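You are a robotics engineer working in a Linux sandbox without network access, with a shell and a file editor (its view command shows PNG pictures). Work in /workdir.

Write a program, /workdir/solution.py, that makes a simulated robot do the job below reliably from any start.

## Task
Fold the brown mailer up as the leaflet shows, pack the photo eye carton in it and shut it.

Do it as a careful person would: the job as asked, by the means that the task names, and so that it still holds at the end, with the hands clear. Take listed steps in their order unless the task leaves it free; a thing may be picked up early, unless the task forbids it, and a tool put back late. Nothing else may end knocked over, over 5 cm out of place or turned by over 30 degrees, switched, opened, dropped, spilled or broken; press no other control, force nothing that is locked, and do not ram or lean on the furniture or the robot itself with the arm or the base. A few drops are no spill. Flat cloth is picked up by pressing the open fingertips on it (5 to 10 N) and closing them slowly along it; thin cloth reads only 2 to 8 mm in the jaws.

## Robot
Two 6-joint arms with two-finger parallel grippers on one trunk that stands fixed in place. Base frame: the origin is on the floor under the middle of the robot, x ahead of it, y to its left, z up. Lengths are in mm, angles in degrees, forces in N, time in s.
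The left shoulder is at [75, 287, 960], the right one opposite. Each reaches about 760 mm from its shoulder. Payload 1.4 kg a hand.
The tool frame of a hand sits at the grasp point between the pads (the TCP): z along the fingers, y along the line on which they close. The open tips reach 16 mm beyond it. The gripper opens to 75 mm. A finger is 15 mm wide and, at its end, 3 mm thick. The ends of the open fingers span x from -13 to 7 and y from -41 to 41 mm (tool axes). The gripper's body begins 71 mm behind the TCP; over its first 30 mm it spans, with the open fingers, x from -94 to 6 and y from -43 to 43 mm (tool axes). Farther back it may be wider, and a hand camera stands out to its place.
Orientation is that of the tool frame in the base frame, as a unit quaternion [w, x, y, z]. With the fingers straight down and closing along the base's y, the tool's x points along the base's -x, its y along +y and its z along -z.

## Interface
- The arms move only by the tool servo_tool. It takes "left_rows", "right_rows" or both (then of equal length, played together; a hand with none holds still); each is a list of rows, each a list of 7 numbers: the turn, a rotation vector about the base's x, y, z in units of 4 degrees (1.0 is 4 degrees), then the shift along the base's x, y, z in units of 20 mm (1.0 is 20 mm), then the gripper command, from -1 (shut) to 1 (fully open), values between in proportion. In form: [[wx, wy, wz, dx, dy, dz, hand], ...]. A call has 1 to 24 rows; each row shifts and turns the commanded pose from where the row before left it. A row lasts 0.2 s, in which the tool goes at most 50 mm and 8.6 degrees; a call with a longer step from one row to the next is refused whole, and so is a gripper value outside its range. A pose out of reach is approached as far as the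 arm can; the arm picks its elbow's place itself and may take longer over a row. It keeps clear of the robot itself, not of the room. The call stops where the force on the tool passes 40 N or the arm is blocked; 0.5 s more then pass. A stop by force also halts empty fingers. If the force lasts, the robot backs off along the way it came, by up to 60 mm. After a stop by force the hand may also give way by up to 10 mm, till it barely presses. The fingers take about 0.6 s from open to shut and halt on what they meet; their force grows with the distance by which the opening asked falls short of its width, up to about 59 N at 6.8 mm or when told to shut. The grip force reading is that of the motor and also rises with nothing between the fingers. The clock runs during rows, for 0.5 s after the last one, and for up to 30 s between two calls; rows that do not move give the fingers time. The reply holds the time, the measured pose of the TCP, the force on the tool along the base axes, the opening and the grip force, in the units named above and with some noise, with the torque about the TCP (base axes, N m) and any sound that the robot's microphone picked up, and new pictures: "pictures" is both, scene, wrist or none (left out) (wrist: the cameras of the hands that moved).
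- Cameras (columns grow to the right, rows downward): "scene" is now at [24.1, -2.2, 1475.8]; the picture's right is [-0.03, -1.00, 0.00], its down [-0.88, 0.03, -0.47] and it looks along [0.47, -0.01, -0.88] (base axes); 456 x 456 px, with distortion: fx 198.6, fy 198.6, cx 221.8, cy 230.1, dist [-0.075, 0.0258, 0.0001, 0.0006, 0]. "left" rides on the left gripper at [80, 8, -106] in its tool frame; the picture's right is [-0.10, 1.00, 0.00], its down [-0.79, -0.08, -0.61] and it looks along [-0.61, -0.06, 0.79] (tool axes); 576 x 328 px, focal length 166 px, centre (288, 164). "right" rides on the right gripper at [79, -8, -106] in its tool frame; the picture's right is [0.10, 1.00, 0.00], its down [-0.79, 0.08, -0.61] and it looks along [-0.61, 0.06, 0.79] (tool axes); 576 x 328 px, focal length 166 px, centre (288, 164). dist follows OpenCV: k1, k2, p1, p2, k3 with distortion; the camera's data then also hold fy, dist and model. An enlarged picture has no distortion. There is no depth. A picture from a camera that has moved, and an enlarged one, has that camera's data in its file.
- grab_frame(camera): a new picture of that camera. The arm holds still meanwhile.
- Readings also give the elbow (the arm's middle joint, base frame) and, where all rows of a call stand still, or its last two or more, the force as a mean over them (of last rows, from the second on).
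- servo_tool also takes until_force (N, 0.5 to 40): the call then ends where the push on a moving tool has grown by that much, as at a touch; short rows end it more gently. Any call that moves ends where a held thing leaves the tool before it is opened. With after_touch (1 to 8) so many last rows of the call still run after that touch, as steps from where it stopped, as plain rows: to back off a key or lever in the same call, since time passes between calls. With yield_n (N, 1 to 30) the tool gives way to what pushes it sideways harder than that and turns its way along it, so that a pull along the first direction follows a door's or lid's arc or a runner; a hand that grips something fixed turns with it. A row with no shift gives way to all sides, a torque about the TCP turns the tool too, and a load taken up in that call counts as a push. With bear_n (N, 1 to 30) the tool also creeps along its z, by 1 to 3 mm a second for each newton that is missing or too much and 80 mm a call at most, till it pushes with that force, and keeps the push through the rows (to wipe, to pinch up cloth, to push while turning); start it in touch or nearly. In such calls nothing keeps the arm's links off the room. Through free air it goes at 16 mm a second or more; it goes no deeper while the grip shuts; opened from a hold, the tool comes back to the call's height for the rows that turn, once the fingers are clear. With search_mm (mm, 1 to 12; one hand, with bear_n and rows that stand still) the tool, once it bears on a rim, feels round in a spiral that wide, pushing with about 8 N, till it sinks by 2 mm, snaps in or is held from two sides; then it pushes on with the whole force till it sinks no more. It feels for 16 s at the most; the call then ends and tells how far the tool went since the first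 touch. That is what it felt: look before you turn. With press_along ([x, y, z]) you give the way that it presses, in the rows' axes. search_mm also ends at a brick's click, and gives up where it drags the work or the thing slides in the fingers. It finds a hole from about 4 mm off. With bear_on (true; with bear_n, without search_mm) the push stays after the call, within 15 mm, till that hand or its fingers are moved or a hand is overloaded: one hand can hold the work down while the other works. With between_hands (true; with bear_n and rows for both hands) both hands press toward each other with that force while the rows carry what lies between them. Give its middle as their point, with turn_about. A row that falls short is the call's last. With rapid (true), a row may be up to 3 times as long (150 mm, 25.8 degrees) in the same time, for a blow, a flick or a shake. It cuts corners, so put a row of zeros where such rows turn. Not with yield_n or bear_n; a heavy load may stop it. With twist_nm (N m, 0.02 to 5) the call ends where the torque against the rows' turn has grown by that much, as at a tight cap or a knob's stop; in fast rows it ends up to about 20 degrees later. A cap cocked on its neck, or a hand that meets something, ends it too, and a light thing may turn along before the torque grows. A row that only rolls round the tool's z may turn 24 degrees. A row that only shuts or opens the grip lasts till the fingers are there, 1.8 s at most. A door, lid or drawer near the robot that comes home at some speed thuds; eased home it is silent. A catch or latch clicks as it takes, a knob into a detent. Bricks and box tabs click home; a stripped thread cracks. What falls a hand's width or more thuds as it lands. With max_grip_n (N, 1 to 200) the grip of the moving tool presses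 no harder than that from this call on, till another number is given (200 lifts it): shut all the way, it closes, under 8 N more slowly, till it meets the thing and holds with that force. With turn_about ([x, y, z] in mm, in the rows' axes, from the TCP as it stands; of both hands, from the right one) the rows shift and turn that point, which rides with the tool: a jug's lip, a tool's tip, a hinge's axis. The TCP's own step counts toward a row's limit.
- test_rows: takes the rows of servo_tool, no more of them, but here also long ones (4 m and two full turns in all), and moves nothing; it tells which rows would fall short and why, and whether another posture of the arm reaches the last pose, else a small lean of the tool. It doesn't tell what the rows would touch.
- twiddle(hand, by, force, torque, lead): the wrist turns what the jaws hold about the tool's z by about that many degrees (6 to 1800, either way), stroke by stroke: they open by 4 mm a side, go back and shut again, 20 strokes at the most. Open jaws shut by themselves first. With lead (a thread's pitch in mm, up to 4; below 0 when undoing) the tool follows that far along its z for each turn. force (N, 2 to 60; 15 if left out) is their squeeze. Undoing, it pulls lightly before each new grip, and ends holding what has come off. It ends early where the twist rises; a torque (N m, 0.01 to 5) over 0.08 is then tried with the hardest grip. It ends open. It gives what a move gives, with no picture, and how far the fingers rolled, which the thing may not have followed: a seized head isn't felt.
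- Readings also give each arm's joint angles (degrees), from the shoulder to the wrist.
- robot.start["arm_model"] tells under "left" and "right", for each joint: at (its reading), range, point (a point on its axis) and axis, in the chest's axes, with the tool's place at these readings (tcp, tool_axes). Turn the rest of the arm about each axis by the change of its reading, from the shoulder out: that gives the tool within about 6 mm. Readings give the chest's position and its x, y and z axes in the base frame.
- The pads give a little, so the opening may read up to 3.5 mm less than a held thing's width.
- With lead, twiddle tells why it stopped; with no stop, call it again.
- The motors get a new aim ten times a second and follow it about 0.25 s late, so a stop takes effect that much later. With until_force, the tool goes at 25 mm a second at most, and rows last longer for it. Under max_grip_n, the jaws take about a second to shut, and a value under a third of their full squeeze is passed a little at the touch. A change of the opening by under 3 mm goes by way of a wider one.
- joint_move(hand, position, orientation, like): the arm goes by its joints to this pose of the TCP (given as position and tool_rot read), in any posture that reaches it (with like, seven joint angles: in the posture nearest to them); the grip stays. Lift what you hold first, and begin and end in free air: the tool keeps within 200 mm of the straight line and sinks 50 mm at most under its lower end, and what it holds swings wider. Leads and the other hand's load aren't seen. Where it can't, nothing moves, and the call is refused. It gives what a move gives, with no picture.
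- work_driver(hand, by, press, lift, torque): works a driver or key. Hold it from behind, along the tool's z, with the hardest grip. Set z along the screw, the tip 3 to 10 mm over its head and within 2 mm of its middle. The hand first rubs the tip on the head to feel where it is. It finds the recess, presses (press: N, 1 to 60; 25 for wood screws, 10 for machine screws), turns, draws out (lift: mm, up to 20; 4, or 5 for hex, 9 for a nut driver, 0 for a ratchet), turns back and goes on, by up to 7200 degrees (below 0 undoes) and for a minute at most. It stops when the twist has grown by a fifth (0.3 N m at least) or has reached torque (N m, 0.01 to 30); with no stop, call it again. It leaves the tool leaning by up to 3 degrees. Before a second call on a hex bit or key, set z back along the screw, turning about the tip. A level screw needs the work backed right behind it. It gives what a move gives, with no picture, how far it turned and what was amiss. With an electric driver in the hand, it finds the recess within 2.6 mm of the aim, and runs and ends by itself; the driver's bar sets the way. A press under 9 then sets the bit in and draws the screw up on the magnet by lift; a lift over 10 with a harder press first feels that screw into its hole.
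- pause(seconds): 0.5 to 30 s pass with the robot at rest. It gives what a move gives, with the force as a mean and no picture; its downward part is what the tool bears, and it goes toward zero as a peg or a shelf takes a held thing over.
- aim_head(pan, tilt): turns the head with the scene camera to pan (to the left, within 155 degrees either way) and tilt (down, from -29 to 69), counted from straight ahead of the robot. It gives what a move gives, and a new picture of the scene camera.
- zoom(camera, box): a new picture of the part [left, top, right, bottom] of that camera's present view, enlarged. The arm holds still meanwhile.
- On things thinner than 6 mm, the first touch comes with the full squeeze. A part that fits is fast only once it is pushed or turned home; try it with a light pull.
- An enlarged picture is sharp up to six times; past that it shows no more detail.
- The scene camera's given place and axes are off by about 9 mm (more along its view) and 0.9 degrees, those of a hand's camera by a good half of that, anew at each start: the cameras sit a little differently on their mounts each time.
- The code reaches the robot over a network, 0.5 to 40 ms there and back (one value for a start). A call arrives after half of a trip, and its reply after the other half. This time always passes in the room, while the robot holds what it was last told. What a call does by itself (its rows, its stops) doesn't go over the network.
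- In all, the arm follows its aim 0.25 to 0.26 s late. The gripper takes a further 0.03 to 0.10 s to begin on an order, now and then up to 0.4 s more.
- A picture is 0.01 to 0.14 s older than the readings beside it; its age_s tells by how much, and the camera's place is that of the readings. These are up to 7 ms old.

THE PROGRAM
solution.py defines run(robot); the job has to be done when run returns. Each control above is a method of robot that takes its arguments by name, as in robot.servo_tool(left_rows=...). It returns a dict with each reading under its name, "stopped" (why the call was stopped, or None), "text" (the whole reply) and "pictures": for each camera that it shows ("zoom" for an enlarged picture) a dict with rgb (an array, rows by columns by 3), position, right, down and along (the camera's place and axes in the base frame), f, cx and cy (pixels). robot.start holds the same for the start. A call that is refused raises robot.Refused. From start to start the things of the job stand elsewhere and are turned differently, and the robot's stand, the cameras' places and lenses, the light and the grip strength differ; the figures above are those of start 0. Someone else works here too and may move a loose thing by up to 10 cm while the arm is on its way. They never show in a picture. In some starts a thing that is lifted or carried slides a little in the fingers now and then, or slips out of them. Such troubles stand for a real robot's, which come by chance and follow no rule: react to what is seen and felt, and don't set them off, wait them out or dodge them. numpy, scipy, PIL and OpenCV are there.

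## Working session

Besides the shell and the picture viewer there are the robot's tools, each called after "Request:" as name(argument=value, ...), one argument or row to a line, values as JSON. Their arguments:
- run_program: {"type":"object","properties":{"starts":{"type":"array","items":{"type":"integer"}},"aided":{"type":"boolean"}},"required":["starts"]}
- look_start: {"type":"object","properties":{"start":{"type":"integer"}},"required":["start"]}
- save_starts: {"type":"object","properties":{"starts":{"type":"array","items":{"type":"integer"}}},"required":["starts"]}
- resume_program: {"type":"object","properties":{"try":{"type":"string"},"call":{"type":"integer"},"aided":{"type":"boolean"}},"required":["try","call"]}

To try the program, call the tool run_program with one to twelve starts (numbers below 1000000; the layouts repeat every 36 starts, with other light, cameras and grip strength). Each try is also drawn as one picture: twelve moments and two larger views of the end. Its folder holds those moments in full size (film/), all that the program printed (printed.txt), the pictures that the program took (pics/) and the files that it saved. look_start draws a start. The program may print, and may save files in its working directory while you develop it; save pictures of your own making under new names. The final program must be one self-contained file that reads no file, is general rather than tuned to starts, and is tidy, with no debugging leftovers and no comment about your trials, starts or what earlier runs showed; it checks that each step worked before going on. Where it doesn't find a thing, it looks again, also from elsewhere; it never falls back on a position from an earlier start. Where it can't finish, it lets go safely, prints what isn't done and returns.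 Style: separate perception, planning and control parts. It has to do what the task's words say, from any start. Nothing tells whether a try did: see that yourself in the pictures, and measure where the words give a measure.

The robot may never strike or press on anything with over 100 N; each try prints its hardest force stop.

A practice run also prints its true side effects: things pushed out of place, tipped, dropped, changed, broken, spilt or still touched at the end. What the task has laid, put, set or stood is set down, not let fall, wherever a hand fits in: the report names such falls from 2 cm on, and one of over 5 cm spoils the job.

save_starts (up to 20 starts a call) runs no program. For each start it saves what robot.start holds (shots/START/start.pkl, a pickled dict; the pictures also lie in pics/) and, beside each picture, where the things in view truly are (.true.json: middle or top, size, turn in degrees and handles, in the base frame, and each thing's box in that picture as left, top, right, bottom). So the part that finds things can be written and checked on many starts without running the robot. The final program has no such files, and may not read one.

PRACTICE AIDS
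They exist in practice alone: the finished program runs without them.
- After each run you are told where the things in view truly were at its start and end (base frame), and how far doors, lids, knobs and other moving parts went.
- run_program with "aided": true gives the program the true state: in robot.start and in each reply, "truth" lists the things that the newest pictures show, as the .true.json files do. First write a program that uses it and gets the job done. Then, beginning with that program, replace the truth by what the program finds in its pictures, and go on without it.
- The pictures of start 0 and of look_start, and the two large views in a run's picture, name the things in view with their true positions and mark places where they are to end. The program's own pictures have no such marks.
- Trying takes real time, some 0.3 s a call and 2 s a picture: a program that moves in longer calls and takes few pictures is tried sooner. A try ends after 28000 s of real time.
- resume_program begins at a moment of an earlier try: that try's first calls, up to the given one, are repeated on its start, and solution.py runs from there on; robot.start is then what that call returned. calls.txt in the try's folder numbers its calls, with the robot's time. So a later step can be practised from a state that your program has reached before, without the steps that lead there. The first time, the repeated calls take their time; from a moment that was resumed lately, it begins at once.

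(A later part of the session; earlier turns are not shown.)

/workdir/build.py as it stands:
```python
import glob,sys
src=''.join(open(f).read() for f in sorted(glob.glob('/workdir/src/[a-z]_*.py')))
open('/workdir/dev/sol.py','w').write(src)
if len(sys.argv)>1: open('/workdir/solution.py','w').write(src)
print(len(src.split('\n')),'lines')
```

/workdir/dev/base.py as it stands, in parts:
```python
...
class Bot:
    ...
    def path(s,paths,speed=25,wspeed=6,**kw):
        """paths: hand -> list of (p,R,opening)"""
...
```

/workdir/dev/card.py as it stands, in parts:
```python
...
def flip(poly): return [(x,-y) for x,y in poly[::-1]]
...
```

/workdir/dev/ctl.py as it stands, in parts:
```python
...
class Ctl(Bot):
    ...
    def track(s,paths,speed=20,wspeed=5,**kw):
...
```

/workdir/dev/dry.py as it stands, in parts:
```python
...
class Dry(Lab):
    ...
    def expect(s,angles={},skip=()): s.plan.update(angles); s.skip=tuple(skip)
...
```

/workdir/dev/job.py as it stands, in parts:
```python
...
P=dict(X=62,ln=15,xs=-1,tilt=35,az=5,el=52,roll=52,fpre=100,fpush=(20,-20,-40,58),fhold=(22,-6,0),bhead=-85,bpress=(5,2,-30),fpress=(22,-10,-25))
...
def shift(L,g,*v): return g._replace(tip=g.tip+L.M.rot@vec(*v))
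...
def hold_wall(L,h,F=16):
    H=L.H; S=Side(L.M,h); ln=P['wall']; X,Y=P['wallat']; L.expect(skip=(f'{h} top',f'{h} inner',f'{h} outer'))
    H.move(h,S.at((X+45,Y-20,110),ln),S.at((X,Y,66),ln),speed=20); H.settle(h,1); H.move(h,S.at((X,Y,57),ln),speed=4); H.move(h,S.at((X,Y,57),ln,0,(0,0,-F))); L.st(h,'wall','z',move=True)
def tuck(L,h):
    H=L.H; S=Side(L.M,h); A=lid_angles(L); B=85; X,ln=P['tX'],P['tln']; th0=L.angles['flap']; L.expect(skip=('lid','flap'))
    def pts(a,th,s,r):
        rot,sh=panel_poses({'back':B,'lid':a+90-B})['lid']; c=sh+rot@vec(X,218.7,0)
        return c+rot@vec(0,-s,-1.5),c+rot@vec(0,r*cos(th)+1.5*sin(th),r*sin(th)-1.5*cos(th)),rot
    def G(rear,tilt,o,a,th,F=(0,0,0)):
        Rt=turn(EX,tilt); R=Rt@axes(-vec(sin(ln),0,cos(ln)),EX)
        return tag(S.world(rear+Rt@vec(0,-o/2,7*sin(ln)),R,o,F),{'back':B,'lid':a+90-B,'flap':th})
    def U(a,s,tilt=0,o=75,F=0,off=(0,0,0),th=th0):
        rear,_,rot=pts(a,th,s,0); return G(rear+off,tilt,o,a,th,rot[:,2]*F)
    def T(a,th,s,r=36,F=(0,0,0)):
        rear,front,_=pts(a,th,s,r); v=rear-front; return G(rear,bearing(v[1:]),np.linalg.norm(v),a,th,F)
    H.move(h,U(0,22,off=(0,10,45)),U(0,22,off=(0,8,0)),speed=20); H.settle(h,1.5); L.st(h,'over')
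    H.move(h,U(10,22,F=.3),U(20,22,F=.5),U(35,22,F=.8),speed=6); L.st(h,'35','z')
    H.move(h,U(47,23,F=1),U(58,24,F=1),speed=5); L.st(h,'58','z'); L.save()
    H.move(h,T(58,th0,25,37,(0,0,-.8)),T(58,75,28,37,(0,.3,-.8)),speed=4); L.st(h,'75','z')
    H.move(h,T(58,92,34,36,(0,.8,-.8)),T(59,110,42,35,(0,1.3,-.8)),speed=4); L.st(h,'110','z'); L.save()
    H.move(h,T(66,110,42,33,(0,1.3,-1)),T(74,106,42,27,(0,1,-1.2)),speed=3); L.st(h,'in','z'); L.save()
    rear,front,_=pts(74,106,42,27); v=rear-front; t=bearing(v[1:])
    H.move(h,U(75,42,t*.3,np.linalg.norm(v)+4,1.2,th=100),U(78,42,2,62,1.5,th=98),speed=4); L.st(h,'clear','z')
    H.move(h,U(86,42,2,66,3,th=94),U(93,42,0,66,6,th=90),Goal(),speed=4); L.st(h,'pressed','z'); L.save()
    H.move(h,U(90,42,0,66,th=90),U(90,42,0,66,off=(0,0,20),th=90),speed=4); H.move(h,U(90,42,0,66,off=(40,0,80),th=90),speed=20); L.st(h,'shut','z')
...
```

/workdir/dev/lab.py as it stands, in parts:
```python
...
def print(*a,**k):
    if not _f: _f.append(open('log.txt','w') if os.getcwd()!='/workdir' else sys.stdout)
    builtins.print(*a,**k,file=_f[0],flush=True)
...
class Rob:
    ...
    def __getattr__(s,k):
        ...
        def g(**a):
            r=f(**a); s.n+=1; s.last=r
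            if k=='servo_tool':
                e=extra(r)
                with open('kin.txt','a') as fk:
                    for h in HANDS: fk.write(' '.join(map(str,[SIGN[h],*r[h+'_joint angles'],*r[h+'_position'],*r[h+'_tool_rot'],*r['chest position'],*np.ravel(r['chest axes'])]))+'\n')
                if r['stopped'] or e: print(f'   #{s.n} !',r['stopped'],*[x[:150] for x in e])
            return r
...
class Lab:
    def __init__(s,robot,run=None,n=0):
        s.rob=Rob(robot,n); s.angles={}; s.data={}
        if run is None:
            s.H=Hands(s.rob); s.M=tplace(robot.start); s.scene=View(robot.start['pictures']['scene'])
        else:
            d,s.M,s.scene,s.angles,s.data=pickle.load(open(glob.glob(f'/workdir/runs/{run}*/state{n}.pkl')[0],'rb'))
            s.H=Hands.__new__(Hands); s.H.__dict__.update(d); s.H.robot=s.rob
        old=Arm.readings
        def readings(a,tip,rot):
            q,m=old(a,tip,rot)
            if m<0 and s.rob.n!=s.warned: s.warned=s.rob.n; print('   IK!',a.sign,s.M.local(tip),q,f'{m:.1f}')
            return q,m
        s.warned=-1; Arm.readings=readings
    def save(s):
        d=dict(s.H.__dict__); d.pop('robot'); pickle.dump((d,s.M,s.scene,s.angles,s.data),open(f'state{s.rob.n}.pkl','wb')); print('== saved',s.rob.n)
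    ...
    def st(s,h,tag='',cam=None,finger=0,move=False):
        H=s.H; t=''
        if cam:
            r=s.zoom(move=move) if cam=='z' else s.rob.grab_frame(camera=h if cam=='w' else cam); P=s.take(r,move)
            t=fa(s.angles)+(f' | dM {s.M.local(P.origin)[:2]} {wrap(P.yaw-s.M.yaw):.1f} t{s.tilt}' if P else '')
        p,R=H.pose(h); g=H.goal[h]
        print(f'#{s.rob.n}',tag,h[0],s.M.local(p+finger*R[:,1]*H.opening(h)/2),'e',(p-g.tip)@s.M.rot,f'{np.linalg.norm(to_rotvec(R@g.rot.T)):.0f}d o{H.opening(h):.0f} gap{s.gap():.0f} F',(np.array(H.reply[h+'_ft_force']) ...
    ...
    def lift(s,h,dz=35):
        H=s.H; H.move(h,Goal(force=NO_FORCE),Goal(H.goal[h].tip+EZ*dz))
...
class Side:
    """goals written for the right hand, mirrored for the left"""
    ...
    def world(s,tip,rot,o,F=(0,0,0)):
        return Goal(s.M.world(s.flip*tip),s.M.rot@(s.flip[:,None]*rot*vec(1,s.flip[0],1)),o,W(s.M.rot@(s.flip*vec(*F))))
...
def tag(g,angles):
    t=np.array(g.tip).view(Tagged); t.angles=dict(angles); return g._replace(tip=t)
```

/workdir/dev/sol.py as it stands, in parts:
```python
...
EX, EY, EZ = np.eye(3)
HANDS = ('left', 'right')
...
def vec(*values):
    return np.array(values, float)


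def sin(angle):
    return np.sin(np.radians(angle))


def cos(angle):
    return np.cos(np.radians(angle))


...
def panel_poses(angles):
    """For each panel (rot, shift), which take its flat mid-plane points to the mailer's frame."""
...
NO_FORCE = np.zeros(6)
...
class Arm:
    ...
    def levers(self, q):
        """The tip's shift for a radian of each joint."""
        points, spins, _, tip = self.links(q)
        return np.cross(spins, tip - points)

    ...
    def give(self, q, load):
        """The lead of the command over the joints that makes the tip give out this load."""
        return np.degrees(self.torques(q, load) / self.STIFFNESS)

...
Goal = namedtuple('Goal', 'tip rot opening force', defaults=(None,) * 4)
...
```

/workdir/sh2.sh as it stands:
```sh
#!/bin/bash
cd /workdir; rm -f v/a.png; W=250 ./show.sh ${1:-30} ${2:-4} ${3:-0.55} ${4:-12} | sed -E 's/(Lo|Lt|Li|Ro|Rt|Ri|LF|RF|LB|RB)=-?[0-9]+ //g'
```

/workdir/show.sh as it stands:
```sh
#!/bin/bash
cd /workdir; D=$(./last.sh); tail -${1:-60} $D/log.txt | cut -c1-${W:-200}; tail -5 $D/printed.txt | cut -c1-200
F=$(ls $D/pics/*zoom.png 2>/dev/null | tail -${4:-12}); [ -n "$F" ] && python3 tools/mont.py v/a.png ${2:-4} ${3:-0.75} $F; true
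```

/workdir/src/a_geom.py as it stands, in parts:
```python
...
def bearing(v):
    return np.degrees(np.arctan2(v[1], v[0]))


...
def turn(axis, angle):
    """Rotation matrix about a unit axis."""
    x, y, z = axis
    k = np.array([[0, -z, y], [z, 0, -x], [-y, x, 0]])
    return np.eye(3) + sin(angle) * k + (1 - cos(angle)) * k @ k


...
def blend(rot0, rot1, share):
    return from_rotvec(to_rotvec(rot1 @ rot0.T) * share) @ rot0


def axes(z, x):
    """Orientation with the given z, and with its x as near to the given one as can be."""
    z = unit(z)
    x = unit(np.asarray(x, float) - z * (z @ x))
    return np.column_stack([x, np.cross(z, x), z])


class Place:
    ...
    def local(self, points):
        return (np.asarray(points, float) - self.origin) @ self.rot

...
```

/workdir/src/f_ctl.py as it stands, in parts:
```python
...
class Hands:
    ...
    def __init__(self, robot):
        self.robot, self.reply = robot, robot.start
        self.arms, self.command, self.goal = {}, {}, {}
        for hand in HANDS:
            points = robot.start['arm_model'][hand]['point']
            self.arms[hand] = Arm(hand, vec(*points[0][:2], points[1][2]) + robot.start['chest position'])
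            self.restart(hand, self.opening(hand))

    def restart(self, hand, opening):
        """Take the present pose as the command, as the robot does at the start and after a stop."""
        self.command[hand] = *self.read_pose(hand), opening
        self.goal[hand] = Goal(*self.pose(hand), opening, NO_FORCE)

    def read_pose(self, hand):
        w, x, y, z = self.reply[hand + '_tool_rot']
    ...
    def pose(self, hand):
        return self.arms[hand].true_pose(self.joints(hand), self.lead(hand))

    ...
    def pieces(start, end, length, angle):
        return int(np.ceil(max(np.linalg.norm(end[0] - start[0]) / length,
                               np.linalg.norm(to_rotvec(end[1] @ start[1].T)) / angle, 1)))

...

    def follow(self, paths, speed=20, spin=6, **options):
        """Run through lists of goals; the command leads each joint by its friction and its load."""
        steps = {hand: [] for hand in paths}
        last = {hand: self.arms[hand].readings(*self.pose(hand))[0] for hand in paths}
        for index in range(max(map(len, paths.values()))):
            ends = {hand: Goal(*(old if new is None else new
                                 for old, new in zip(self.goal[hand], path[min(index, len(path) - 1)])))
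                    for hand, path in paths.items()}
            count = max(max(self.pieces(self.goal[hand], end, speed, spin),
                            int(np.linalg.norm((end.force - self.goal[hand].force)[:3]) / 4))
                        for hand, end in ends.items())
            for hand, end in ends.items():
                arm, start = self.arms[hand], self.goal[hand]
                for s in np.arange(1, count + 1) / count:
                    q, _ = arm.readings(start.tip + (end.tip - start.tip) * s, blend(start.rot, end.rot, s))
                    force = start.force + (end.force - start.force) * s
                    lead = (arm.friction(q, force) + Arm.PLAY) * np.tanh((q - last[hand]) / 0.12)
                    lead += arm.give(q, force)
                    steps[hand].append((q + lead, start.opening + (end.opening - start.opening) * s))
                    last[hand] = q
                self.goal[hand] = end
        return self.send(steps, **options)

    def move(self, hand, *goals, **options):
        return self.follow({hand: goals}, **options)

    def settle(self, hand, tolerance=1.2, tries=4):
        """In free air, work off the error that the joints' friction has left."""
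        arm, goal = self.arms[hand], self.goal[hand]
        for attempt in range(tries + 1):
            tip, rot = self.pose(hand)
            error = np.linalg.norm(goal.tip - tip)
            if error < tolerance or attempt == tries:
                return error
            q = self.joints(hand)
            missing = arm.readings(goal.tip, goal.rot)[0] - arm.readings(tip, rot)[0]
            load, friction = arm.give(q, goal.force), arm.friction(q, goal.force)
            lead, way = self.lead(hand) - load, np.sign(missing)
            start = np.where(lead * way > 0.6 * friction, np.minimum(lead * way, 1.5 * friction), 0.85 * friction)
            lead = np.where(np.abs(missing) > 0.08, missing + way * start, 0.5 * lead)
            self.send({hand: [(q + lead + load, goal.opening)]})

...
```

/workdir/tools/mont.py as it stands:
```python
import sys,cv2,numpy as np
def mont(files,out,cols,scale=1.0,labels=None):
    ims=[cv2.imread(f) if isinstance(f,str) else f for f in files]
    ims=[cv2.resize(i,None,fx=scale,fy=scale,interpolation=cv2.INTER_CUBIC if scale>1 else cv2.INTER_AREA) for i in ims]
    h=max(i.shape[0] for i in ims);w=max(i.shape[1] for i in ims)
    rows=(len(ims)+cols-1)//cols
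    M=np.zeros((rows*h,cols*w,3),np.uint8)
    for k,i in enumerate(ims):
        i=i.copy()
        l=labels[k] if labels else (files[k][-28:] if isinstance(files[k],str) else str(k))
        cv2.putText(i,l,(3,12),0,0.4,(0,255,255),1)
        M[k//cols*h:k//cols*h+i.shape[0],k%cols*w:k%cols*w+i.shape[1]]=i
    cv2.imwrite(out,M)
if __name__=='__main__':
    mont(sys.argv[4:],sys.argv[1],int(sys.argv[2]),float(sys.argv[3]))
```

View /workdir/v/a.png

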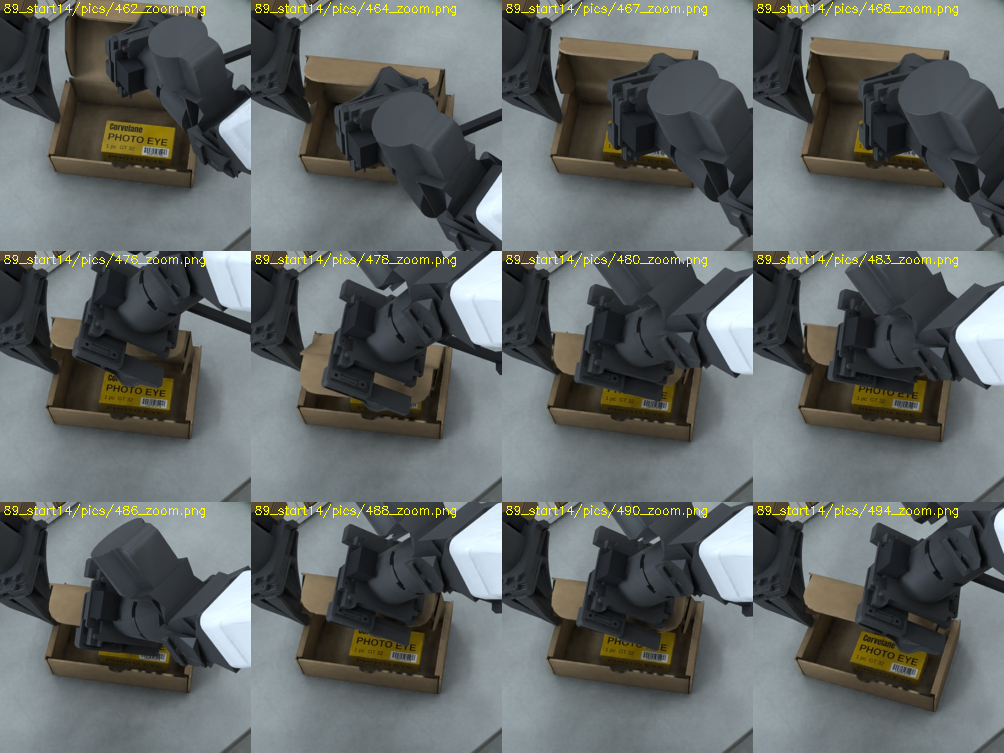

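```bash
cd /workdir; python3 - <<'E'
s=open('src/f_ctl.py').read()
s=s.replace("def follow(self, paths, speed=20, spin=6, **options):","def follow(self, paths, speed=20, spin=6, bias=0.0, **options):")
s=s.replace("lead += arm.give(q, force)\n","lead += arm.give(q, force) + bias\n")
s=s.replace('''    def settle(self''','''    def track(self, hand, *goals, step=4, reach=28):
        """Go through goals in short steps, leading the command by what the card has held back so far."""
        arm = self.arms[hand]
        for end in goals:
            start = self.goal[hand]
            count = max(self.pieces(start, end, step, step), int(abs(end.opening - start.opening) / 6))
            for s in np.arange(1, count + 1) / count:
                goal = Goal(start.tip + (end.tip - start.tip) * s, blend(start.rot, end.rot, s),
                            *(a + (b - a) * s for a, b in zip(start[2:], end[2:])))
                if not self.move(hand, goal, bias=self.bias[hand]):
                    return False
                q = arm.readings(goal.tip, goal.rot)[0]
                bias = self.bias[hand] + 0.7 * (q - arm.readings(*self.pose(hand))[0])
                self.bias[hand] = bias * min(1, reach / np.linalg.norm(np.radians(bias) @ arm.levers(q)),
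                                             0.25 * reach / np.abs(bias).max())
        return True

    def settle(self''')
s=s.replace("self.arms, self.command, self.goal = {}, {}, {}","self.arms, self.command, self.goal, self.bias = {}, {}, {}, {}")
s=s.replace("        self.goal[hand] = Goal(*self.pose(hand), opening, NO_FORCE)\n","        self.goal[hand] = Goal(*self.pose(hand), opening, NO_FORCE)\n        self.bias[hand] = np.zeros(6)\n")
s=s.replace("                self.goal[hand] = end\n","                self.goal[hand], self.bias[hand] = end, bias + np.zeros(6)\n")
open('src/f_ctl.py','w').write(s)
s=open('dev/lab.py').read()
s=s.replace("s.H.robot=s.rob\n","s.H.robot=s.rob; s.H.__dict__.setdefault('bias',{h:np.zeros(6) for h in HANDS})\n")
s=s.replace("if r['stopped'] or e: print(f'   #{s.n} !',r['stopped'],*[x[:150] for x in e])","if r['stopped'] or e: print(f'   #{s.n} !',*[x[:75] for x in e or [r['stopped']]])")
open('dev/lab.py','w').write(s)
s=open('dev/dry.py').read().replace("    def settle(","    track=move\n    def settle("); open('dev/dry.py','w').write(s)
s=open('dev/job.py').read(); i=s.index('def tuck'); s=s[:i]+'''def tuck(L,h,part=0):
    H=L.H; S=Side(L.M,h); X,ln=P['tX'],P['tln']; th0=L.angles['flap']; L.expect(skip=('lid','flap'))
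    def pts(B,a,th,s,r):
        rot,sh=panel_poses({'back':B,'lid':a+90-B})['lid']; c=sh+rot@vec(X,218.7,0)
        return c+rot@vec(0,-s,-1.5),c+rot@vec(0,r*cos(th)+1.5*sin(th),r*sin(th)-1.5*cos(th)),rot
    def G(rear,tilt,o,ang,F=(0,0,0)):
        Rt=turn(EX,tilt); R=Rt@axes(-vec(sin(ln),0,cos(ln)),EX)
        return tag(S.world(rear+Rt@vec(0,-o/2,7*sin(ln)),R,o,F),ang)
    def U(B,a,s,tilt=0,o=75,F=0,off=(0,0,0),th=th0):
        rear,_,rot=pts(B,a,th,s,0); return G(rear+off,tilt,o,{'back':B,'lid':a+90-B,'flap':th},rot[:,2]*F)
    def T(B,a,th,s,r=36,F=(0,0,0)):
        rear,front,_=pts(B,a,th,s,r); v=rear-front; return G(rear,bearing(v[1:]),np.linalg.norm(v),{'back':B,'lid':a+90-B,'flap':th},F)
    s=33
    if part<1:
        H.move(h,U(85,0,s,off=(0,10,50)),U(85,0,s,off=(0,8,0)),speed=20); H.settle(h,1.5); L.st(h,'over')
        H.track(h,U(91,10,s,F=.3),U(91,20,s,F=.5),U(91,35,s,F=.8),step=7); L.st(h,'35','z')
        H.track(h,U(91,47,s,-2,F=1),U(91,58,s,-5,F=1),step=5); L.st(h,'58','z'); L.save()
    H.track(h,T(90,58,th0,s,36,(0,0,-.8)),T(88,58,75,s+2,36,(0,.3,-.8))); L.st(h,'75','z')
    H.track(h,T(85,59,92,s+4,35,(0,.8,-.8)),T(84,61,110,s+6,34,(0,1.3,-.8))); L.st(h,'110','z'); L.save(); s+=6
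    H.track(h,T(84,67,108,s,34,(0,1.3,-1)),T(84,73,104,s,32,(0,1,-1.2))); L.st(h,'in','z'); L.save()
    rear,front,_=pts(84,73,104,s,32); v=rear-front; t=bearing(v[1:])
    H.track(h,U(85,74,s,t*.6,np.linalg.norm(v)+10,1.2,th=100),U(86,77,s,4,62,1.5,th=98)); L.st(h,'clear','z')
    H.track(h,U(88,86,s,2,66,2,th=94),U(90,92,s,0,66,3,th=90)); L.st(h,'pressed','z'); L.save()
    H.move(h,U(90,90,s,0,66,th=90),U(90,90,s,0,66,off=(0,0,20),th=90),speed=4); H.move(h,U(90,90,s,0,66,off=(40,0,80),th=90),speed=20); L.st(h,'shut','z')
def seq(L):
    hold_wall(L,'left'); tuck(L,'right')
'''
open('dev/job.py','w').write(s)
E
python3 build.py
cat > solution.py <<'E'
import sys; sys.path.insert(0,'/workdir/dev')
from job import *
def run(robot):
    L=Lab(robot,'089',413); H=L.H; h='right'
    tuck(L,h)
E
```

```text
671 lines
```

Request:
resume_program(
  try="runs/089_start14",
  call=413,
  aided=true,
)

```text
start 14: the program ran to its end; ended at 601 s after 59 calls; force stops 0; side effects: mailer left roll is still touched; picture: runs/090_start14/film.png
truly, at the start (base frame, mm): brown mailer middle [382.0, 86.0, 731.0], turned -81.0 degrees; photo eye carton middle [549.0, -175.0, 743.0], turned 117.0 degrees; brown mailer inside top [386.0, 86.0, 733.0], turned -81.0 degrees; brown mailer left front ear middle [283.0, 185.0, 731.0], turned to -0.0 degrees (shut 90.0, open 0.0); brown mailer front wall middle [301.0, 72.0, 731.0], turned to 0.0 degrees (shut 90.0, open 0.0); brown mailer left outer wall middle [363.0, 204.0, 731.0], turned to -0.0 degrees (shut 90.0, open 0.0); brown mailer left wall top middle [358.0, 233.0, 731.0], turned to 0.0 degrees (shut 90.0, open 0.0); brown mailer left inner wall middle [353.0, 262.0, 731.0], turned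 to 0.0 degrees (shut 90.0, open 0.0); brown mailer left back ear middle [444.0, 212.0, 731.0], turned to 0.0 degrees (shut 90.0, open 0.0); brown mailer back wall middle [465.0, 99.0, 731.0], turned to -0.0 degrees (shut 90.0, open 0.0); brown mailer right front ear middle [321.0, -41.0, 731.0], turned to -0.0 degrees (shut 90.0, open 0.0); brown mailer right outer wall middle [402.0, -33.0, 731.0], turned to -0.0 degrees (shut 90.0, open 0.0); brown mailer left lid wing middle [529.0, 212.0, 731.0], turned to 0.0 degrees (shut 90.0, open 0.0); brown mailer right wall top middle [407.0, -62.0, 731.0], turned to 0.0 degrees (shut 90.0, open 0.0); brown mailer right back ear middle [482.0, -14.0, 731.0], turned to 0.0 degrees (shut 90.0, open 0.0); brown mailer lid middle [545.0, 112.0, 731.0], turned to -0.0 degrees (shut 90.0, open 0.0)
truly, at the end (base frame, mm): brown mailer middle [365.0, 106.0, 731.0], turned -101.0 degrees; photo eye carton middle [355.0, 93.0, 746.0], turned -101.0 degrees; brown mailer inside top [369.0, 105.0, 733.0], turned -101.0 degrees; brown mailer left wall top middle [382.0, 195.0, 785.0], turned to 84.9 degrees (shut 90.0, open 0.0); brown mailer left lid wing middle [391.0, 185.0, 823.0], turned to 87.9 degrees (shut 90.0, open 0.0); brown mailer left outer wall middle [383.0, 198.0, 758.0], turned to 89.5 degrees (shut 90.0, open 0.0); brown mailer left inner wall middle [382.0, 191.0, 759.0], turned to 94.3 degrees (shut 90.0, open 0.0); brown mailer right lid wing middle [359.0, 26.0, 823.0], turned to 97.2 degrees (shut 90.0, open 0.0); brown mailer tuck flap middle [342.0, 111.0, 874.0], turned to 70.8 degrees (shut 90.0, open 0.0); brown mailer lid middle [392.0, 101.0, 832.0], turned to 29.1 degrees (shut 90.0, open 0.0);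 brown mailer right wall top middle [347.0, 18.0, 785.0], turned to 80.1 degrees (shut 90.0, open 0.0); brown mailer right inner wall middle [348.0, 22.0, 760.0], turned to 99.0 degrees (shut 90.0, open 0.0); brown mailer front wall middle [309.0, 117.0, 758.0], turned to 88.8 degrees (shut 90.0, open 0.0); brown mailer right front ear middle [316.0, 24.0, 757.0], turned to 89.5 degrees (shut 90.0, open 0.0); brown mailer right outer wall middle [347.0, 15.0, 758.0], turned to 89.6 degrees (shut 90.0, open 0.0); brown mailer back wall middle [420.0, 95.0, 758.0], turned to 91.4 degrees (shut 90.0, open 0.0)
truly, parts that move: brown mailer left front ear turns from 90 (shut) to 0 (open) degrees: -0 at the start, -0 to -0 on the way, -0 at the end; brown mailer front wall turns from 90 (shut) to 0 (open) degrees: 0 at the start, 0 to 89 on the way, 88.8 at the end; brown mailer left outer wall turns from 90 (shut) to 0 (open) degrees: -0 at the start, -0 to 90.5 on the way, 89.5 at the end; brown mailer left wall top turns from 90 (shut) to 0 (open) degrees: 0 at the start, 0 to 84.9 on the way, 84.9 at the end; brown mailer left inner wall turns from 90 (shut) to 0 (open) degrees: 0 at the start, 0 to 94.9 on the way, 94.3 at the end; brown mailer left back ear turns from 90 (shut) to 0 (open) degrees: 0 at the start, 0 to 0 on the way, 0 at the end; brown mailer back wall turns from 90 (shut) to 0 (open) degrees: -0 at the start, -0 to 91.5 on the way, 91.4 at the end; brown mailer right front ear turns from 90 (shut) to 0 (open) degrees: -0 at the start, -0 to 89.5 on the way, 89.5 at the end
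```

```bash
cd /workdir; ./sh2.sh 40 4 0.55 8
```

```text
#417 over r [ 11.4  32.5 134.7] e [-0.6 -0.6  0.4] 0d o75 gap81 F [-6.  7.  1.] 
#427 35 r [ 11.9 -20.3 124.7] e [-0.1  4.2  3.1] 1d o75 gap81 F [-3.  7.  1.] B=92 Lw=88 Rw=97 F=89 lid=27 flap=53 | dM [-0.2 -0.6] -0.3 t0
#435 58 r [ 11.5 -45.4 105. ] e [-0.5 -0.   1.8] 0d o75 gap80 F [-1.  2.  3.] B=92 Lw=88 Rw=97 F=89 lid=53 flap=53 | dM [-0.2 -1.2] -0.6 t0
== saved 435
#441 75 r [ 14.1 -40.   92.6] e [ 2.1 -6.8 -3.1] 2d o58 gap80 F [-3.  2.  2.] B=91 Lw=88 Rw=97 F=89 lid=59 flap=72 | dM [ 0.1 -3.2] -1.7 t0
#447 110 r [ 11.3 -22.3  85.7] e [-0.7 -1.4  0.5] 0d o45 gap77 F [-4. -1.  1.] B=91 Lw=88 Rw=97 F=89 lid=57 flap=122 | dM [ 0.1 -2.6] -1.5 t0
== saved 447
#454 in r [  8.3 -14.   82.2] e [-3.7 13.  13.7] 4d o48 gap76 F [1. 3. 8.] B=92 Lw=88 Rw=97 F=89 lid=47 flap=122 | dM [ 0.1 -2.6] -1.5 t0
== saved 454
#462 clear r [  7.6 -11.2  92.5] e [-4.4 28.  19.3] 6d o64 gap69 F [ 5. -1.  8.] B=91 Lw=88 Rw=97 F=89 lid=32 flap=100 | dM [-0.3 -3.4] -1.8 t0
#468 pressed r [  5.3 -11.7  81.3] e [-6.7 35.1 24.1] 9d o68 gap66 F [ 7. -1. 15.] B=91 Lw=88 Rw=97 F=89 lid=38 flap=107 | dM [-0.3 -3.4] -1.8 t0
== saved 468
   #470 ! stopped in row 4 (right hand): the held thing left the tool; the commanded 
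#472 shut r [ 48.6 -46.7 128.9] e [ -3.4   0.1 -10.9] 0d o66 gap117 F [-3.  3. -1.] B=91 Lw=88 Rw=97 F=89 lid=29 flap=71 | dM [  2.8 -19.3] -9.9 t0
```

View /workdir/v/a.png

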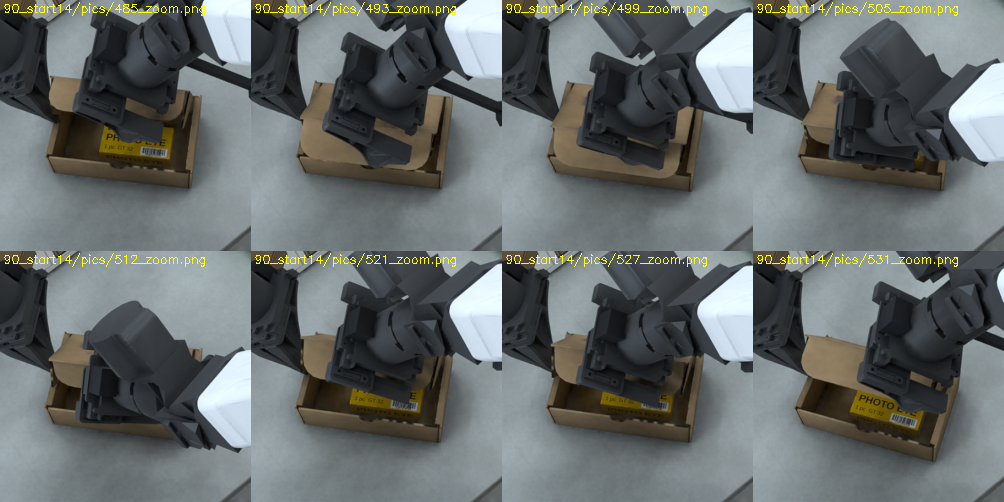

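```bash
cd /workdir; ls runs/090_start14/film; tail -26 runs/090_start14/kin.txt | awk '$1==1{print $2,$3,$5,$6,$7,$8,"|",$9,$10,$11}'; sed -n '454p;462p;468p' runs/090_start14/calls.txt | cut -c1-200; python3 tools/mont.py v/b.png 2 1.0 $(ls runs/090_start14/film/*.png | sed -n '10,11p')
```

```text
00_477s.png
01_477s.png
02_504s.png
03_504s.png
04_531s.png
05_531s.png
06_559s.png
07_559s.png
08_590s.png
09_590s.png
10_601s.png
11_601s.png
53.8 33.0 106.2 1.5 86.5 -36.2 | 365.1 90.0 825.4
52.9 33.5 103.5 5.4 84.2 -35.4 | 366.1 90.1 828.5
51.8 34.0 101.1 8.9 81.6 -34.6 | 366.9 90.1 830.7
51.0 34.6 98.9 11.7 79.4 -34.0 | 367.7 90.3 832.3
50.0 35.7 96.0 15.3 76.7 -33.5 | 368.2 90.4 833.8
50.1 35.7 96.3 15.1 76.6 -33.5 | 367.7 90.7 832.8
50.1 35.8 96.6 14.8 76.1 -33.6 | 365.5 90.8 830.5
50.1 36.1 96.6 14.6 75.7 -33.5 | 364.7 91.5 828.7
50.1 36.4 96.0 15.3 75.7 -33.5 | 365.0 92.0 828.7
49.8 37.6 95.4 14.8 75.3 -33.5 | 368.0 92.8 822.7
49.4 37.1 93.7 17.8 74.4 -32.6 | 367.1 91.7 830.8
46.9 27.2 97.0 29.7 68.5 -34.0 | 338.9 53.4 876.7
46.6 27.2 98.0 29.8 68.4 -34.2 | 336.8 48.3 872.0
454 583.4 s zoom
462 592.1 s zoom
468 596.7 s zoom
```

View /workdir/v/b.png

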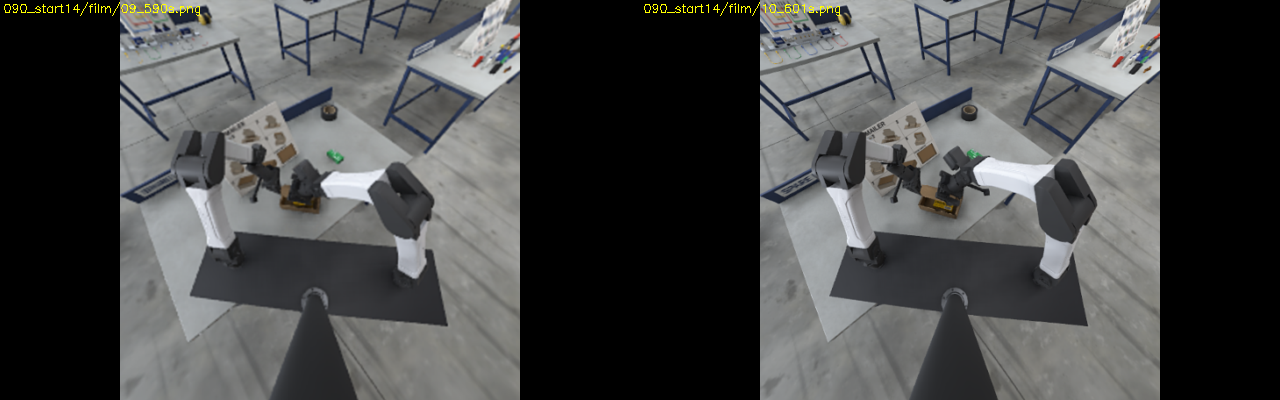

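```bash
cd /workdir; cat > solution.py <<'E'
import sys; sys.path.insert(0,'/workdir/dev')
from job import *
def run(robot):
    L=Lab(robot,'090',447); H=L.H; h='right'; g=H.goal[h]
    L.st(h,'','left')
    for k in range(1,7):
        H.track(h,shift(L,g,0,-2.5*k,-3*k)); L.st(h,f"{H.reply['right_grasp_force']} {H.bias[h]}",'left')
E
```

```text
(no output)
```

Request:
resume_program(
  try="runs/090_start14",
  call=447,
  aided=true,
)

```text
start 14: the program ran to its end; ended at 583 s after 13 calls; force stops 0; side effects: mailer lid is still touched; mailer flap is still touched; mailer left roll is still touched; picture: runs/091_start14/film.png
truly, at the start (base frame, mm): brown mailer middle [382.0, 86.0, 731.0], turned -81.0 degrees; photo eye carton middle [549.0, -175.0, 743.0], turned 117.0 degrees; brown mailer inside top [386.0, 86.0, 733.0], turned -81.0 degrees; brown mailer left front ear middle [283.0, 185.0, 731.0], turned to -0.0 degrees (shut 90.0, open 0.0); brown mailer front wall middle [301.0, 72.0, 731.0], turned to 0.0 degrees (shut 90.0, open 0.0); brown mailer left outer wall middle [363.0, 204.0, 731.0], turned to -0.0 degrees (shut 90.0, open 0.0); brown mailer left wall top middle [358.0, 233.0, 731.0], turned to 0.0 degrees (shut 90.0, open 0.0); brown mailer left inner wall middle [353.0, 262.0, 731.0], turned to 0.0 degrees (shut 90.0, open 0.0); brown mailer left back ear middle [444.0, 212.0, 731.0], turned to 0.0 degrees (shut 90.0, open 0.0); brown mailer back wall middle [465.0, 99.0, 731.0], turned to -0.0 degrees (shut 90.0, open 0.0); brown mailer right front ear middle [321.0, -41.0, 731.0], turned to -0.0 degrees (shut 90.0, open 0.0); brown mailer right outer wall middle [402.0, -33.0, 731.0],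 turned to -0.0 degrees (shut 90.0, open 0.0); brown mailer left lid wing middle [529.0, 212.0, 731.0], turned to 0.0 degrees (shut 90.0, open 0.0); brown mailer right wall top middle [407.0, -62.0, 731.0], turned to 0.0 degrees (shut 90.0, open 0.0); brown mailer right back ear middle [482.0, -14.0, 731.0], turned to 0.0 degrees (shut 90.0, open 0.0); brown mailer lid middle [545.0, 112.0, 731.0], turned to -0.0 degrees (shut 90.0, open 0.0)
truly, at the end (base frame, mm): brown mailer middle [382.0, 109.0, 731.0], turned -93.0 degrees; photo eye carton middle [375.0, 94.0, 746.0], turned -92.0 degrees; brown mailer left wall top middle [386.0, 199.0, 785.0], turned to 84.8 degrees (shut 90.0, open 0.0); brown mailer left lid wing middle [382.0, 191.0, 791.0], turned to 88.0 degrees (shut 90.0, open 0.0); brown mailer tuck flap middle [340.0, 111.0, 807.0], turned to 122.4 degrees (shut 90.0, open 0.0); brown mailer lid middle [387.0, 108.0, 807.0], turned to 63.8 degrees (shut 90.0, open 0.0); brown mailer left outer wall middle [386.0, 202.0, 758.0], turned to 89.5 degrees (shut 90.0, open 0.0); brown mailer left inner wall middle [386.0, 195.0, 759.0], turned to 94.4 degrees (shut 90.0, open 0.0); brown mailer front wall middle [325.0, 111.0, 758.0], turned to 88.8 degrees (shut 90.0, open 0.0); brown mailer right lid wing middle [374.0, 29.0, 791.0], turned to 97.2 degrees (shut 90.0, open 0.0); brown mailer right wall top middle [378.0, 19.0, 785.0], turned to 80.1 degrees (shut 90.0, open 0.0); brown mailer right inner wall middle [378.0, 22.0, 760.0], turned to 99.0 degrees (shut 90.0, open 0.0); brown mailer right front ear middle [345.0, 20.0, 757.0], turned to 89.5 degrees (shut 90.0, open 0.0); brown mailer right outer wall middle [377.0, 15.0, 758.0], turned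 to 89.6 degrees (shut 90.0, open 0.0); brown mailer back wall middle [437.0, 106.0, 758.0], turned to 91.4 degrees (shut 90.0, open 0.0); leaflet middle [595.0, 368.0, 863.0], turned -39.0 degrees
truly, parts that move: brown mailer left front ear turns from 90 (shut) to 0 (open) degrees: -0 at the start, -0 to 89.5 on the way, 89.5 at the end; brown mailer front wall turns from 90 (shut) to 0 (open) degrees: 0 at the start, 0 to 88.9 on the way, 88.8 at the end; brown mailer left outer wall turns from 90 (shut) to 0 (open) degrees: -0 at the start, -0 to 89.5 on the way, 89.5 at the end; brown mailer left wall top turns from 90 (shut) to 0 (open) degrees: 0 at the start, 0 to 84.8 on the way, 84.8 at the end; brown mailer left inner wall turns from 90 (shut) to 0 (open) degrees: 0 at the start, 0 to 94.5 on the way, 94.4 at the end; brown mailer left back ear turns from 90 (shut) to 0 (open) degrees: 0 at the start, 0 to 0 on the way, 0 at the end; brown mailer back wall turns from 90 (shut) to 0 (open) degrees: -0 at the start, -0 to 91.5 on the way, 91.4 at the end; brown mailer right front ear turns from 90 (shut) to 0 (open) degrees: -0 at the start, -0 to 89.5 on the way, 89.5 at the end
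```

```bash
cd /workdir; ./sh2.sh 40 4 0.55 8; python3 tools/mont.py v/b.png 2 1.0 $(ls runs/091_start14/pics/*left.png | tail -7 | sed -n '1p;3p;5p;7p')
```

```text
#448  r [ 11.3 -22.3  85.7] e [-0.7 -1.4  0.5] 0d o45 gap77 F [-4. -1.  1.] B=91 Lw=88 Rw=97 F=89 lid=57 flap=122 | dM [ 0.1 -2.6] -1.5 t0
#450 1.5 [-1.   0.1  0.  -2.5  1.6 -0.9] r [  9.6 -20.4  86.5] e [-2.4  3.   4.3] 1d o45 gap75 F [-0. -3.  4.] B=91 Lw=88 Rw=97 F=89 lid=54 flap=124 | dM [ 0.1 -2.6] -1.5 t0
#452 1.6 [-0.8  0.2  0.1 -1.3  1.2 -0.7] r [  8.4 -18.3  84.8] e [-3.6  7.6  5.6] 2d o44 gap74 F [ 1. -2.  4.] B=91 Lw=88 Rw=97 F=89 lid=53 flap=127 | dM [ 0.1 -2.6] -1.5 t0
#454 1.4 [-0.4  0.4  0.5 -0.5  0.9 -0.3] r [  8.6 -18.4  84.7] e [-3.4 10.   8.5] 2d o44 gap74 F [ 1. -1.  5.] B=91 Lw=88 Rw=97 F=89 lid=54 flap=126 | dM [ 0.1 -2.6] -1.5 t0
#456 2.8 [-0.   0.6  0.8  0.4  0.6  0.2] r [  8.4 -20.3  82.5] e [-3.6 10.6  9.3] 2d o45 gap75 F [-1.  0.  6.] B=91 Lw=88 Rw=97 F=89 lid=55 flap=126 | dM [ 0.1 -2.6] -1.5 t0
#458 3.4 [ 0.2  0.7  1.   1.5 -0.1  0.7] r [  8.4 -23.8  76.5] e [-3.6  9.5  6.3] 2d o45 gap76 F [0. 2. 6.] B=91 Lw=88 Rw=97 F=89 lid=62 flap=123 | dM [ 0.1 -2.6] -1.5 t0
#460 4.1 [ 0.4  0.8  0.8  3.1 -0.7  1.2] r [  8.5 -25.6  74.2] e [-3.5 10.3  7. ] 3d o45 gap77 F [-1.  2.  4.] B=91 Lw=88 Rw=97 F=89 lid=64 flap=122 | dM [ 0.1 -2.6] -1.5 t0
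```

View /workdir/v/b.png

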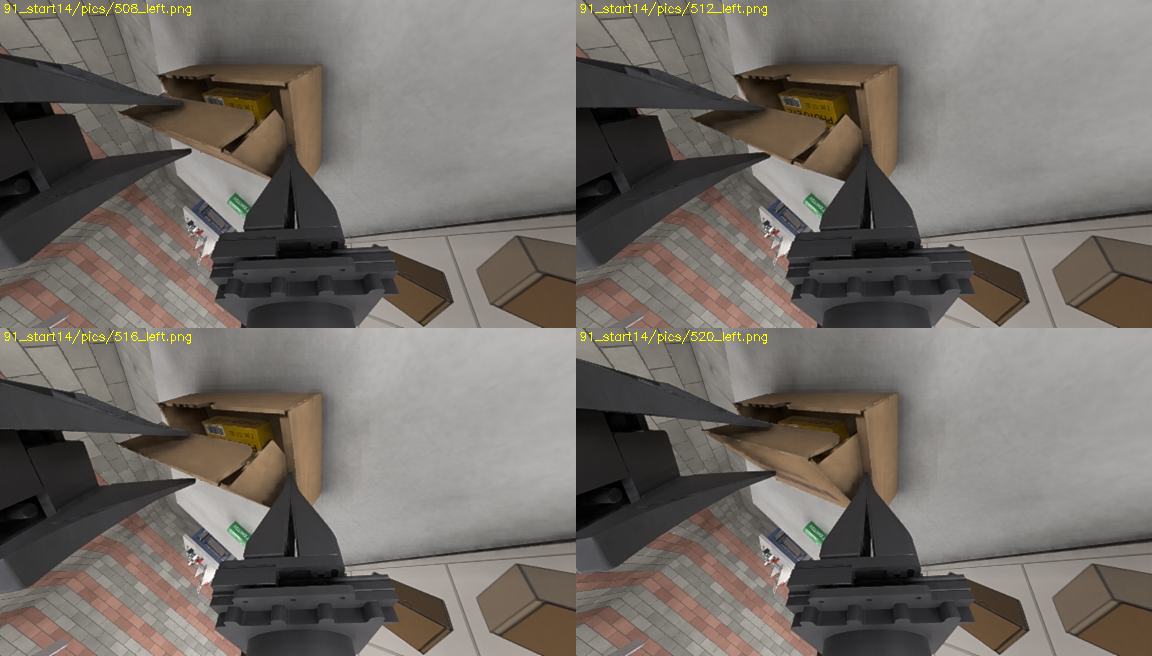

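```bash
cd /workdir; python3 - <<'E'
s=open('dev/job.py').read(); i=s.index("    H.track(h,T(90,58,th0"); s=s[:i]+'''    H.track(h,T(91,58,th0,s,37,(0,0,-.8)),T(91,58,75,s+1,36,(0,.3,-.8))); L.st(h,'75','z')
    H.track(h,T(91,59,92,s+2,35,(0,.8,-.8)),T(91,60,110,s+3,35,(0,1,-.8))); L.st(h,'110','left'); L.save()
    hinge=vec(X,55.3,54.4)
    def now():
        p,R=H.pose(h); o=H.goal[h].opening; R=S.flip[:,None]*(L.M.rot.T@R)*vec(1,S.flip[0],1); tilt=bearing(-R[1:,1]); v=L.M.local(p)*S.flip-turn(EX,tilt)@vec(0,-o/2,7*sin(ln))-hinge
        H.bias[h]=np.zeros(6); H.goal[h]=H.goal[h]._replace(tip=p); return bearing((v[2],-v[1]))+1.2,np.hypot(*v[1:]),tilt,o
    a,r,tilt,o=now(); print(f'a {a:.0f} r {r:.0f} tilt {tilt:.0f} o {o:.0f}') if not L.dry else 0
    def V(a,tilt,o,F,up=0): return G(hinge+r*vec(0,-sin(a-1.2),cos(a-1.2))+EZ*up,tilt,o,{},F*vec(0,-cos(a),-sin(a)))
    H.track(h,V((a+71)/2,tilt+(71-a)/2,o,1.2),V(71,tilt+71-a,o,1.2),step=3); L.st(h,'in','left'); L.save()
    a,r,tilt,o=now(); print(f'a {a:.0f} r {r:.0f} tilt {tilt:.0f} o {o:.0f}') if not L.dry else 0
    H.track(h,V(a+1,tilt-8,o+8,1.3),V(a+3,tilt-20,o+22,1.5)); L.st(h,'clear','left')
    H.track(h,V(a+7,2,68,1.5),V(86,0,68,2),V(93,0,68,3)); L.st(h,'pressed','left'); L.save()
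    H.move(h,V(90,0,68,0),V(90,0,68,0,20),speed=4); H.move(h,shift(L,V(90,0,68,0,80),40*SIGN[h],0,0),speed=20); L.st(h,'shut','z')
def seq(L):
    hold_wall(L,'left'); tuck(L,'right')
'''
open('dev/job.py','w').write(s)
E
cat > solution.py <<'E'
import sys; sys.path.insert(0,'/workdir/dev')
from job import *
def run(robot):
    L=Lab(robot,'090',435); H=L.H; h='right'
    tuck(L,h,1); L.lift('left'); H.robot.pause(seconds=5); L.st(h,'end','z')
E
```

```text
(no output)
```

Request:
resume_program(
  try="runs/090_start14",
  call=435,
  aided=true,
)

```text
start 14: the program ran to its end; ended at 610 s after 44 calls; force stops 0; side effects: none; picture: runs/092_start14/film.png
truly, at the start (base frame, mm): brown mailer middle [382.0, 86.0, 731.0], turned -81.0 degrees; photo eye carton middle [549.0, -175.0, 743.0], turned 117.0 degrees; brown mailer inside top [386.0, 86.0, 733.0], turned -81.0 degrees; brown mailer left front ear middle [283.0, 185.0, 731.0], turned to -0.0 degrees (shut 90.0, open 0.0); brown mailer front wall middle [301.0, 72.0, 731.0], turned to 0.0 degrees (shut 90.0, open 0.0); brown mailer left outer wall middle [363.0, 204.0, 731.0], turned to -0.0 degrees (shut 90.0, open 0.0); brown mailer left wall top middle [358.0, 233.0, 731.0], turned to 0.0 degrees (shut 90.0, open 0.0); brown mailer left inner wall middle [353.0, 262.0, 731.0], turned to 0.0 degrees (shut 90.0, open 0.0); brown mailer left back ear middle [444.0, 212.0, 731.0], turned to 0.0 degrees (shut 90.0, open 0.0); brown mailer back wall middle [465.0, 99.0, 731.0], turned to -0.0 degrees (shut 90.0, open 0.0); brown mailer right front ear middle [321.0, -41.0, 731.0], turned to -0.0 degrees (shut 90.0, open 0.0); brown mailer right outer wall middle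 [402.0, -33.0, 731.0], turned to -0.0 degrees (shut 90.0, open 0.0); brown mailer left lid wing middle [529.0, 212.0, 731.0], turned to 0.0 degrees (shut 90.0, open 0.0); brown mailer right wall top middle [407.0, -62.0, 731.0], turned to 0.0 degrees (shut 90.0, open 0.0); brown mailer right back ear middle [482.0, -14.0, 731.0], turned to 0.0 degrees (shut 90.0, open 0.0); brown mailer lid middle [545.0, 112.0, 731.0], turned to -0.0 degrees (shut 90.0, open 0.0)
truly, at the end (base frame, mm): brown mailer middle [382.0, 109.0, 731.0], turned -92.0 degrees; brown mailer left wall top middle [386.0, 199.0, 785.0], turned to 84.9 degrees (shut 90.0, open 0.0); brown mailer left lid wing middle [385.0, 191.0, 763.0], turned to 88.8 degrees (shut 90.0, open 0.0); brown mailer left inner wall middle [386.0, 195.0, 759.0], turned to 94.3 degrees (shut 90.0, open 0.0); brown mailer left outer wall middle [386.0, 202.0, 758.0], turned to 89.5 degrees (shut 90.0, open 0.0); brown mailer left front ear middle [353.0, 200.0, 757.0], turned to 89.5 degrees (shut 90.0, open 0.0); brown mailer lid middle [382.0, 109.0, 782.0], turned to 91.0 degrees (shut 90.0, open 0.0); brown mailer right wall top middle [379.0, 19.0, 785.0], turned to 80.1 degrees (shut 90.0, open 0.0); brown mailer right front ear middle [346.0, 20.0, 757.0], turned to 89.5 degrees (shut 90.0, open 0.0); brown mailer right lid wing middle [379.0, 29.0, 763.0], turned to 97.2 degrees (shut 90.0, open 0.0); brown mailer right inner wall middle [379.0, 22.0, 760.0], turned to 99.0 degrees (shut 90.0, open 0.0); brown mailer back wall middle [438.0, 106.0, 758.0], turned to 91.4 degrees (shut 90.0, open 0.0); brown mailer right outer wall middle [379.0, 15.0, 758.0], turned to 89.6 degrees (shut 90.0, open 0.0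); brown mailer tuck flap middle [328.0, 111.0, 757.0], turned to 88.5 degrees (shut 90.0, open 0.0); brown mailer front wall middle [325.0, 111.0, 758.0], turned to 88.2 degrees (shut 90.0, open 0.0); leaflet middle [595.0, 368.0, 863.0], turned -39.0 degrees
truly, parts that move: brown mailer left front ear turns from 90 (shut) to 0 (open) degrees: -0 at the start, -0 to 89.5 on the way, 89.5 at the end; brown mailer front wall turns from 90 (shut) to 0 (open) degrees: 0 at the start, 0 to 88.9 on the way, 88.2 at the end; brown mailer left outer wall turns from 90 (shut) to 0 (open) degrees: -0 at the start, -0 to 89.8 on the way, 89.5 at the end; brown mailer left wall top turns from 90 (shut) to 0 (open) degrees: 0 at the start, 0 to 84.9 on the way, 84.9 at the end; brown mailer left inner wall turns from 90 (shut) to 0 (open) degrees: 0 at the start, 0 to 94.5 on the way, 94.3 at the end; brown mailer left back ear turns from 90 (shut) to 0 (open) degrees: 0 at the start, 0 to 0 on the way, 0 at the end; brown mailer back wall turns from 90 (shut) to 0 (open) degrees: -0 at the start, -0 to 91.5 on the way, 91.4 at the end; brown mailer right front ear turns from 90 (shut) to 0 (open) degrees: -0 at the start, -0 to 89.5 on the way, 89.5 at the end
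```

```bash
cd /workdir; ./sh2.sh 40 4 0.55 8; python3 tools/mont.py v/b.png 3 0.7 $(ls runs/092_start14/pics/*left.png | tail -4) $(ls runs/092_start14/pics/*zoom.png | tail -1)
```

```text
#441 75 r [ 13.1 -43.3  93. ] e [ 1.1 -6.8 -3. ] 2d o57 gap81 F [-4.  3.  2.] B=92 Lw=88 Rw=97 F=89 lid=60 flap=68 | dM [ 0.1 -2.6] -1.5 t0
#448 110 r [ 12.3 -31.   85.2] e [ 0.3 -2.6 -1.8] 1d o43 gap82 F [-4. -1.  1.] B=92 Lw=88 Rw=97 F=89 lid=61 flap=110 | dM [-0.  -2.1] -1.1 t0
== saved 448
a 62 r 74 tilt 24 o 43
   #452 ! stopped in row 1 (right hand): the held thing left the tool; the commanded 
#456 in r [ 12.9 -37.2  69.5] e [ 0.9 -2.5 -2.2] 1d o43 gap88 F [-0. -2.  5.] B=92 Lw=88 Rw=97 F=89 lid=71 flap=104 | dM [-0.1 -1.8] -0.9 t0
== saved 456
a 73 r 76 tilt 32 o 43
#464 clear r [ 11.5 -47.5  72.8] e [-0.5  3.2  1.9] 1d o66 gap79 F [ 5. -2.  3.] B=92 Lw=88 Rw=97 F=88 lid=71 flap=101 | dM [-0.1 -1.8] -0.9 t0
#473 pressed r [ 12.6 -57.5  56. ] e [ 0.6 -3.1  0.1] 1d o68 gap67 F [ 1. -2.  6.] B=92 Lw=89 Rw=97 F=88 lid=91 flap=88 | dM [-0.1 -1.8] -0.9 t0
== saved 473
#476 shut r [ 50.7 -53.1 140.3] e [-1.3  1.4  0.5] 1d o68 gap127 F [-3.  4.  1.] B=91 Lw=89 Rw=97 F=88 lid=91 flap=88 | dM [-0.1 -1.9] -1.0 t0
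#479 end r [ 53.4 -55.6 139.7] e [ 1.4 -1.2 -0.1] 1d o68 gap121 F [-3.  4. -1.] B=91 Lw=89 Rw=97 F=88 lid=91 flap=88 | dM [ 0.1 -1.8] -0.9 t0
```

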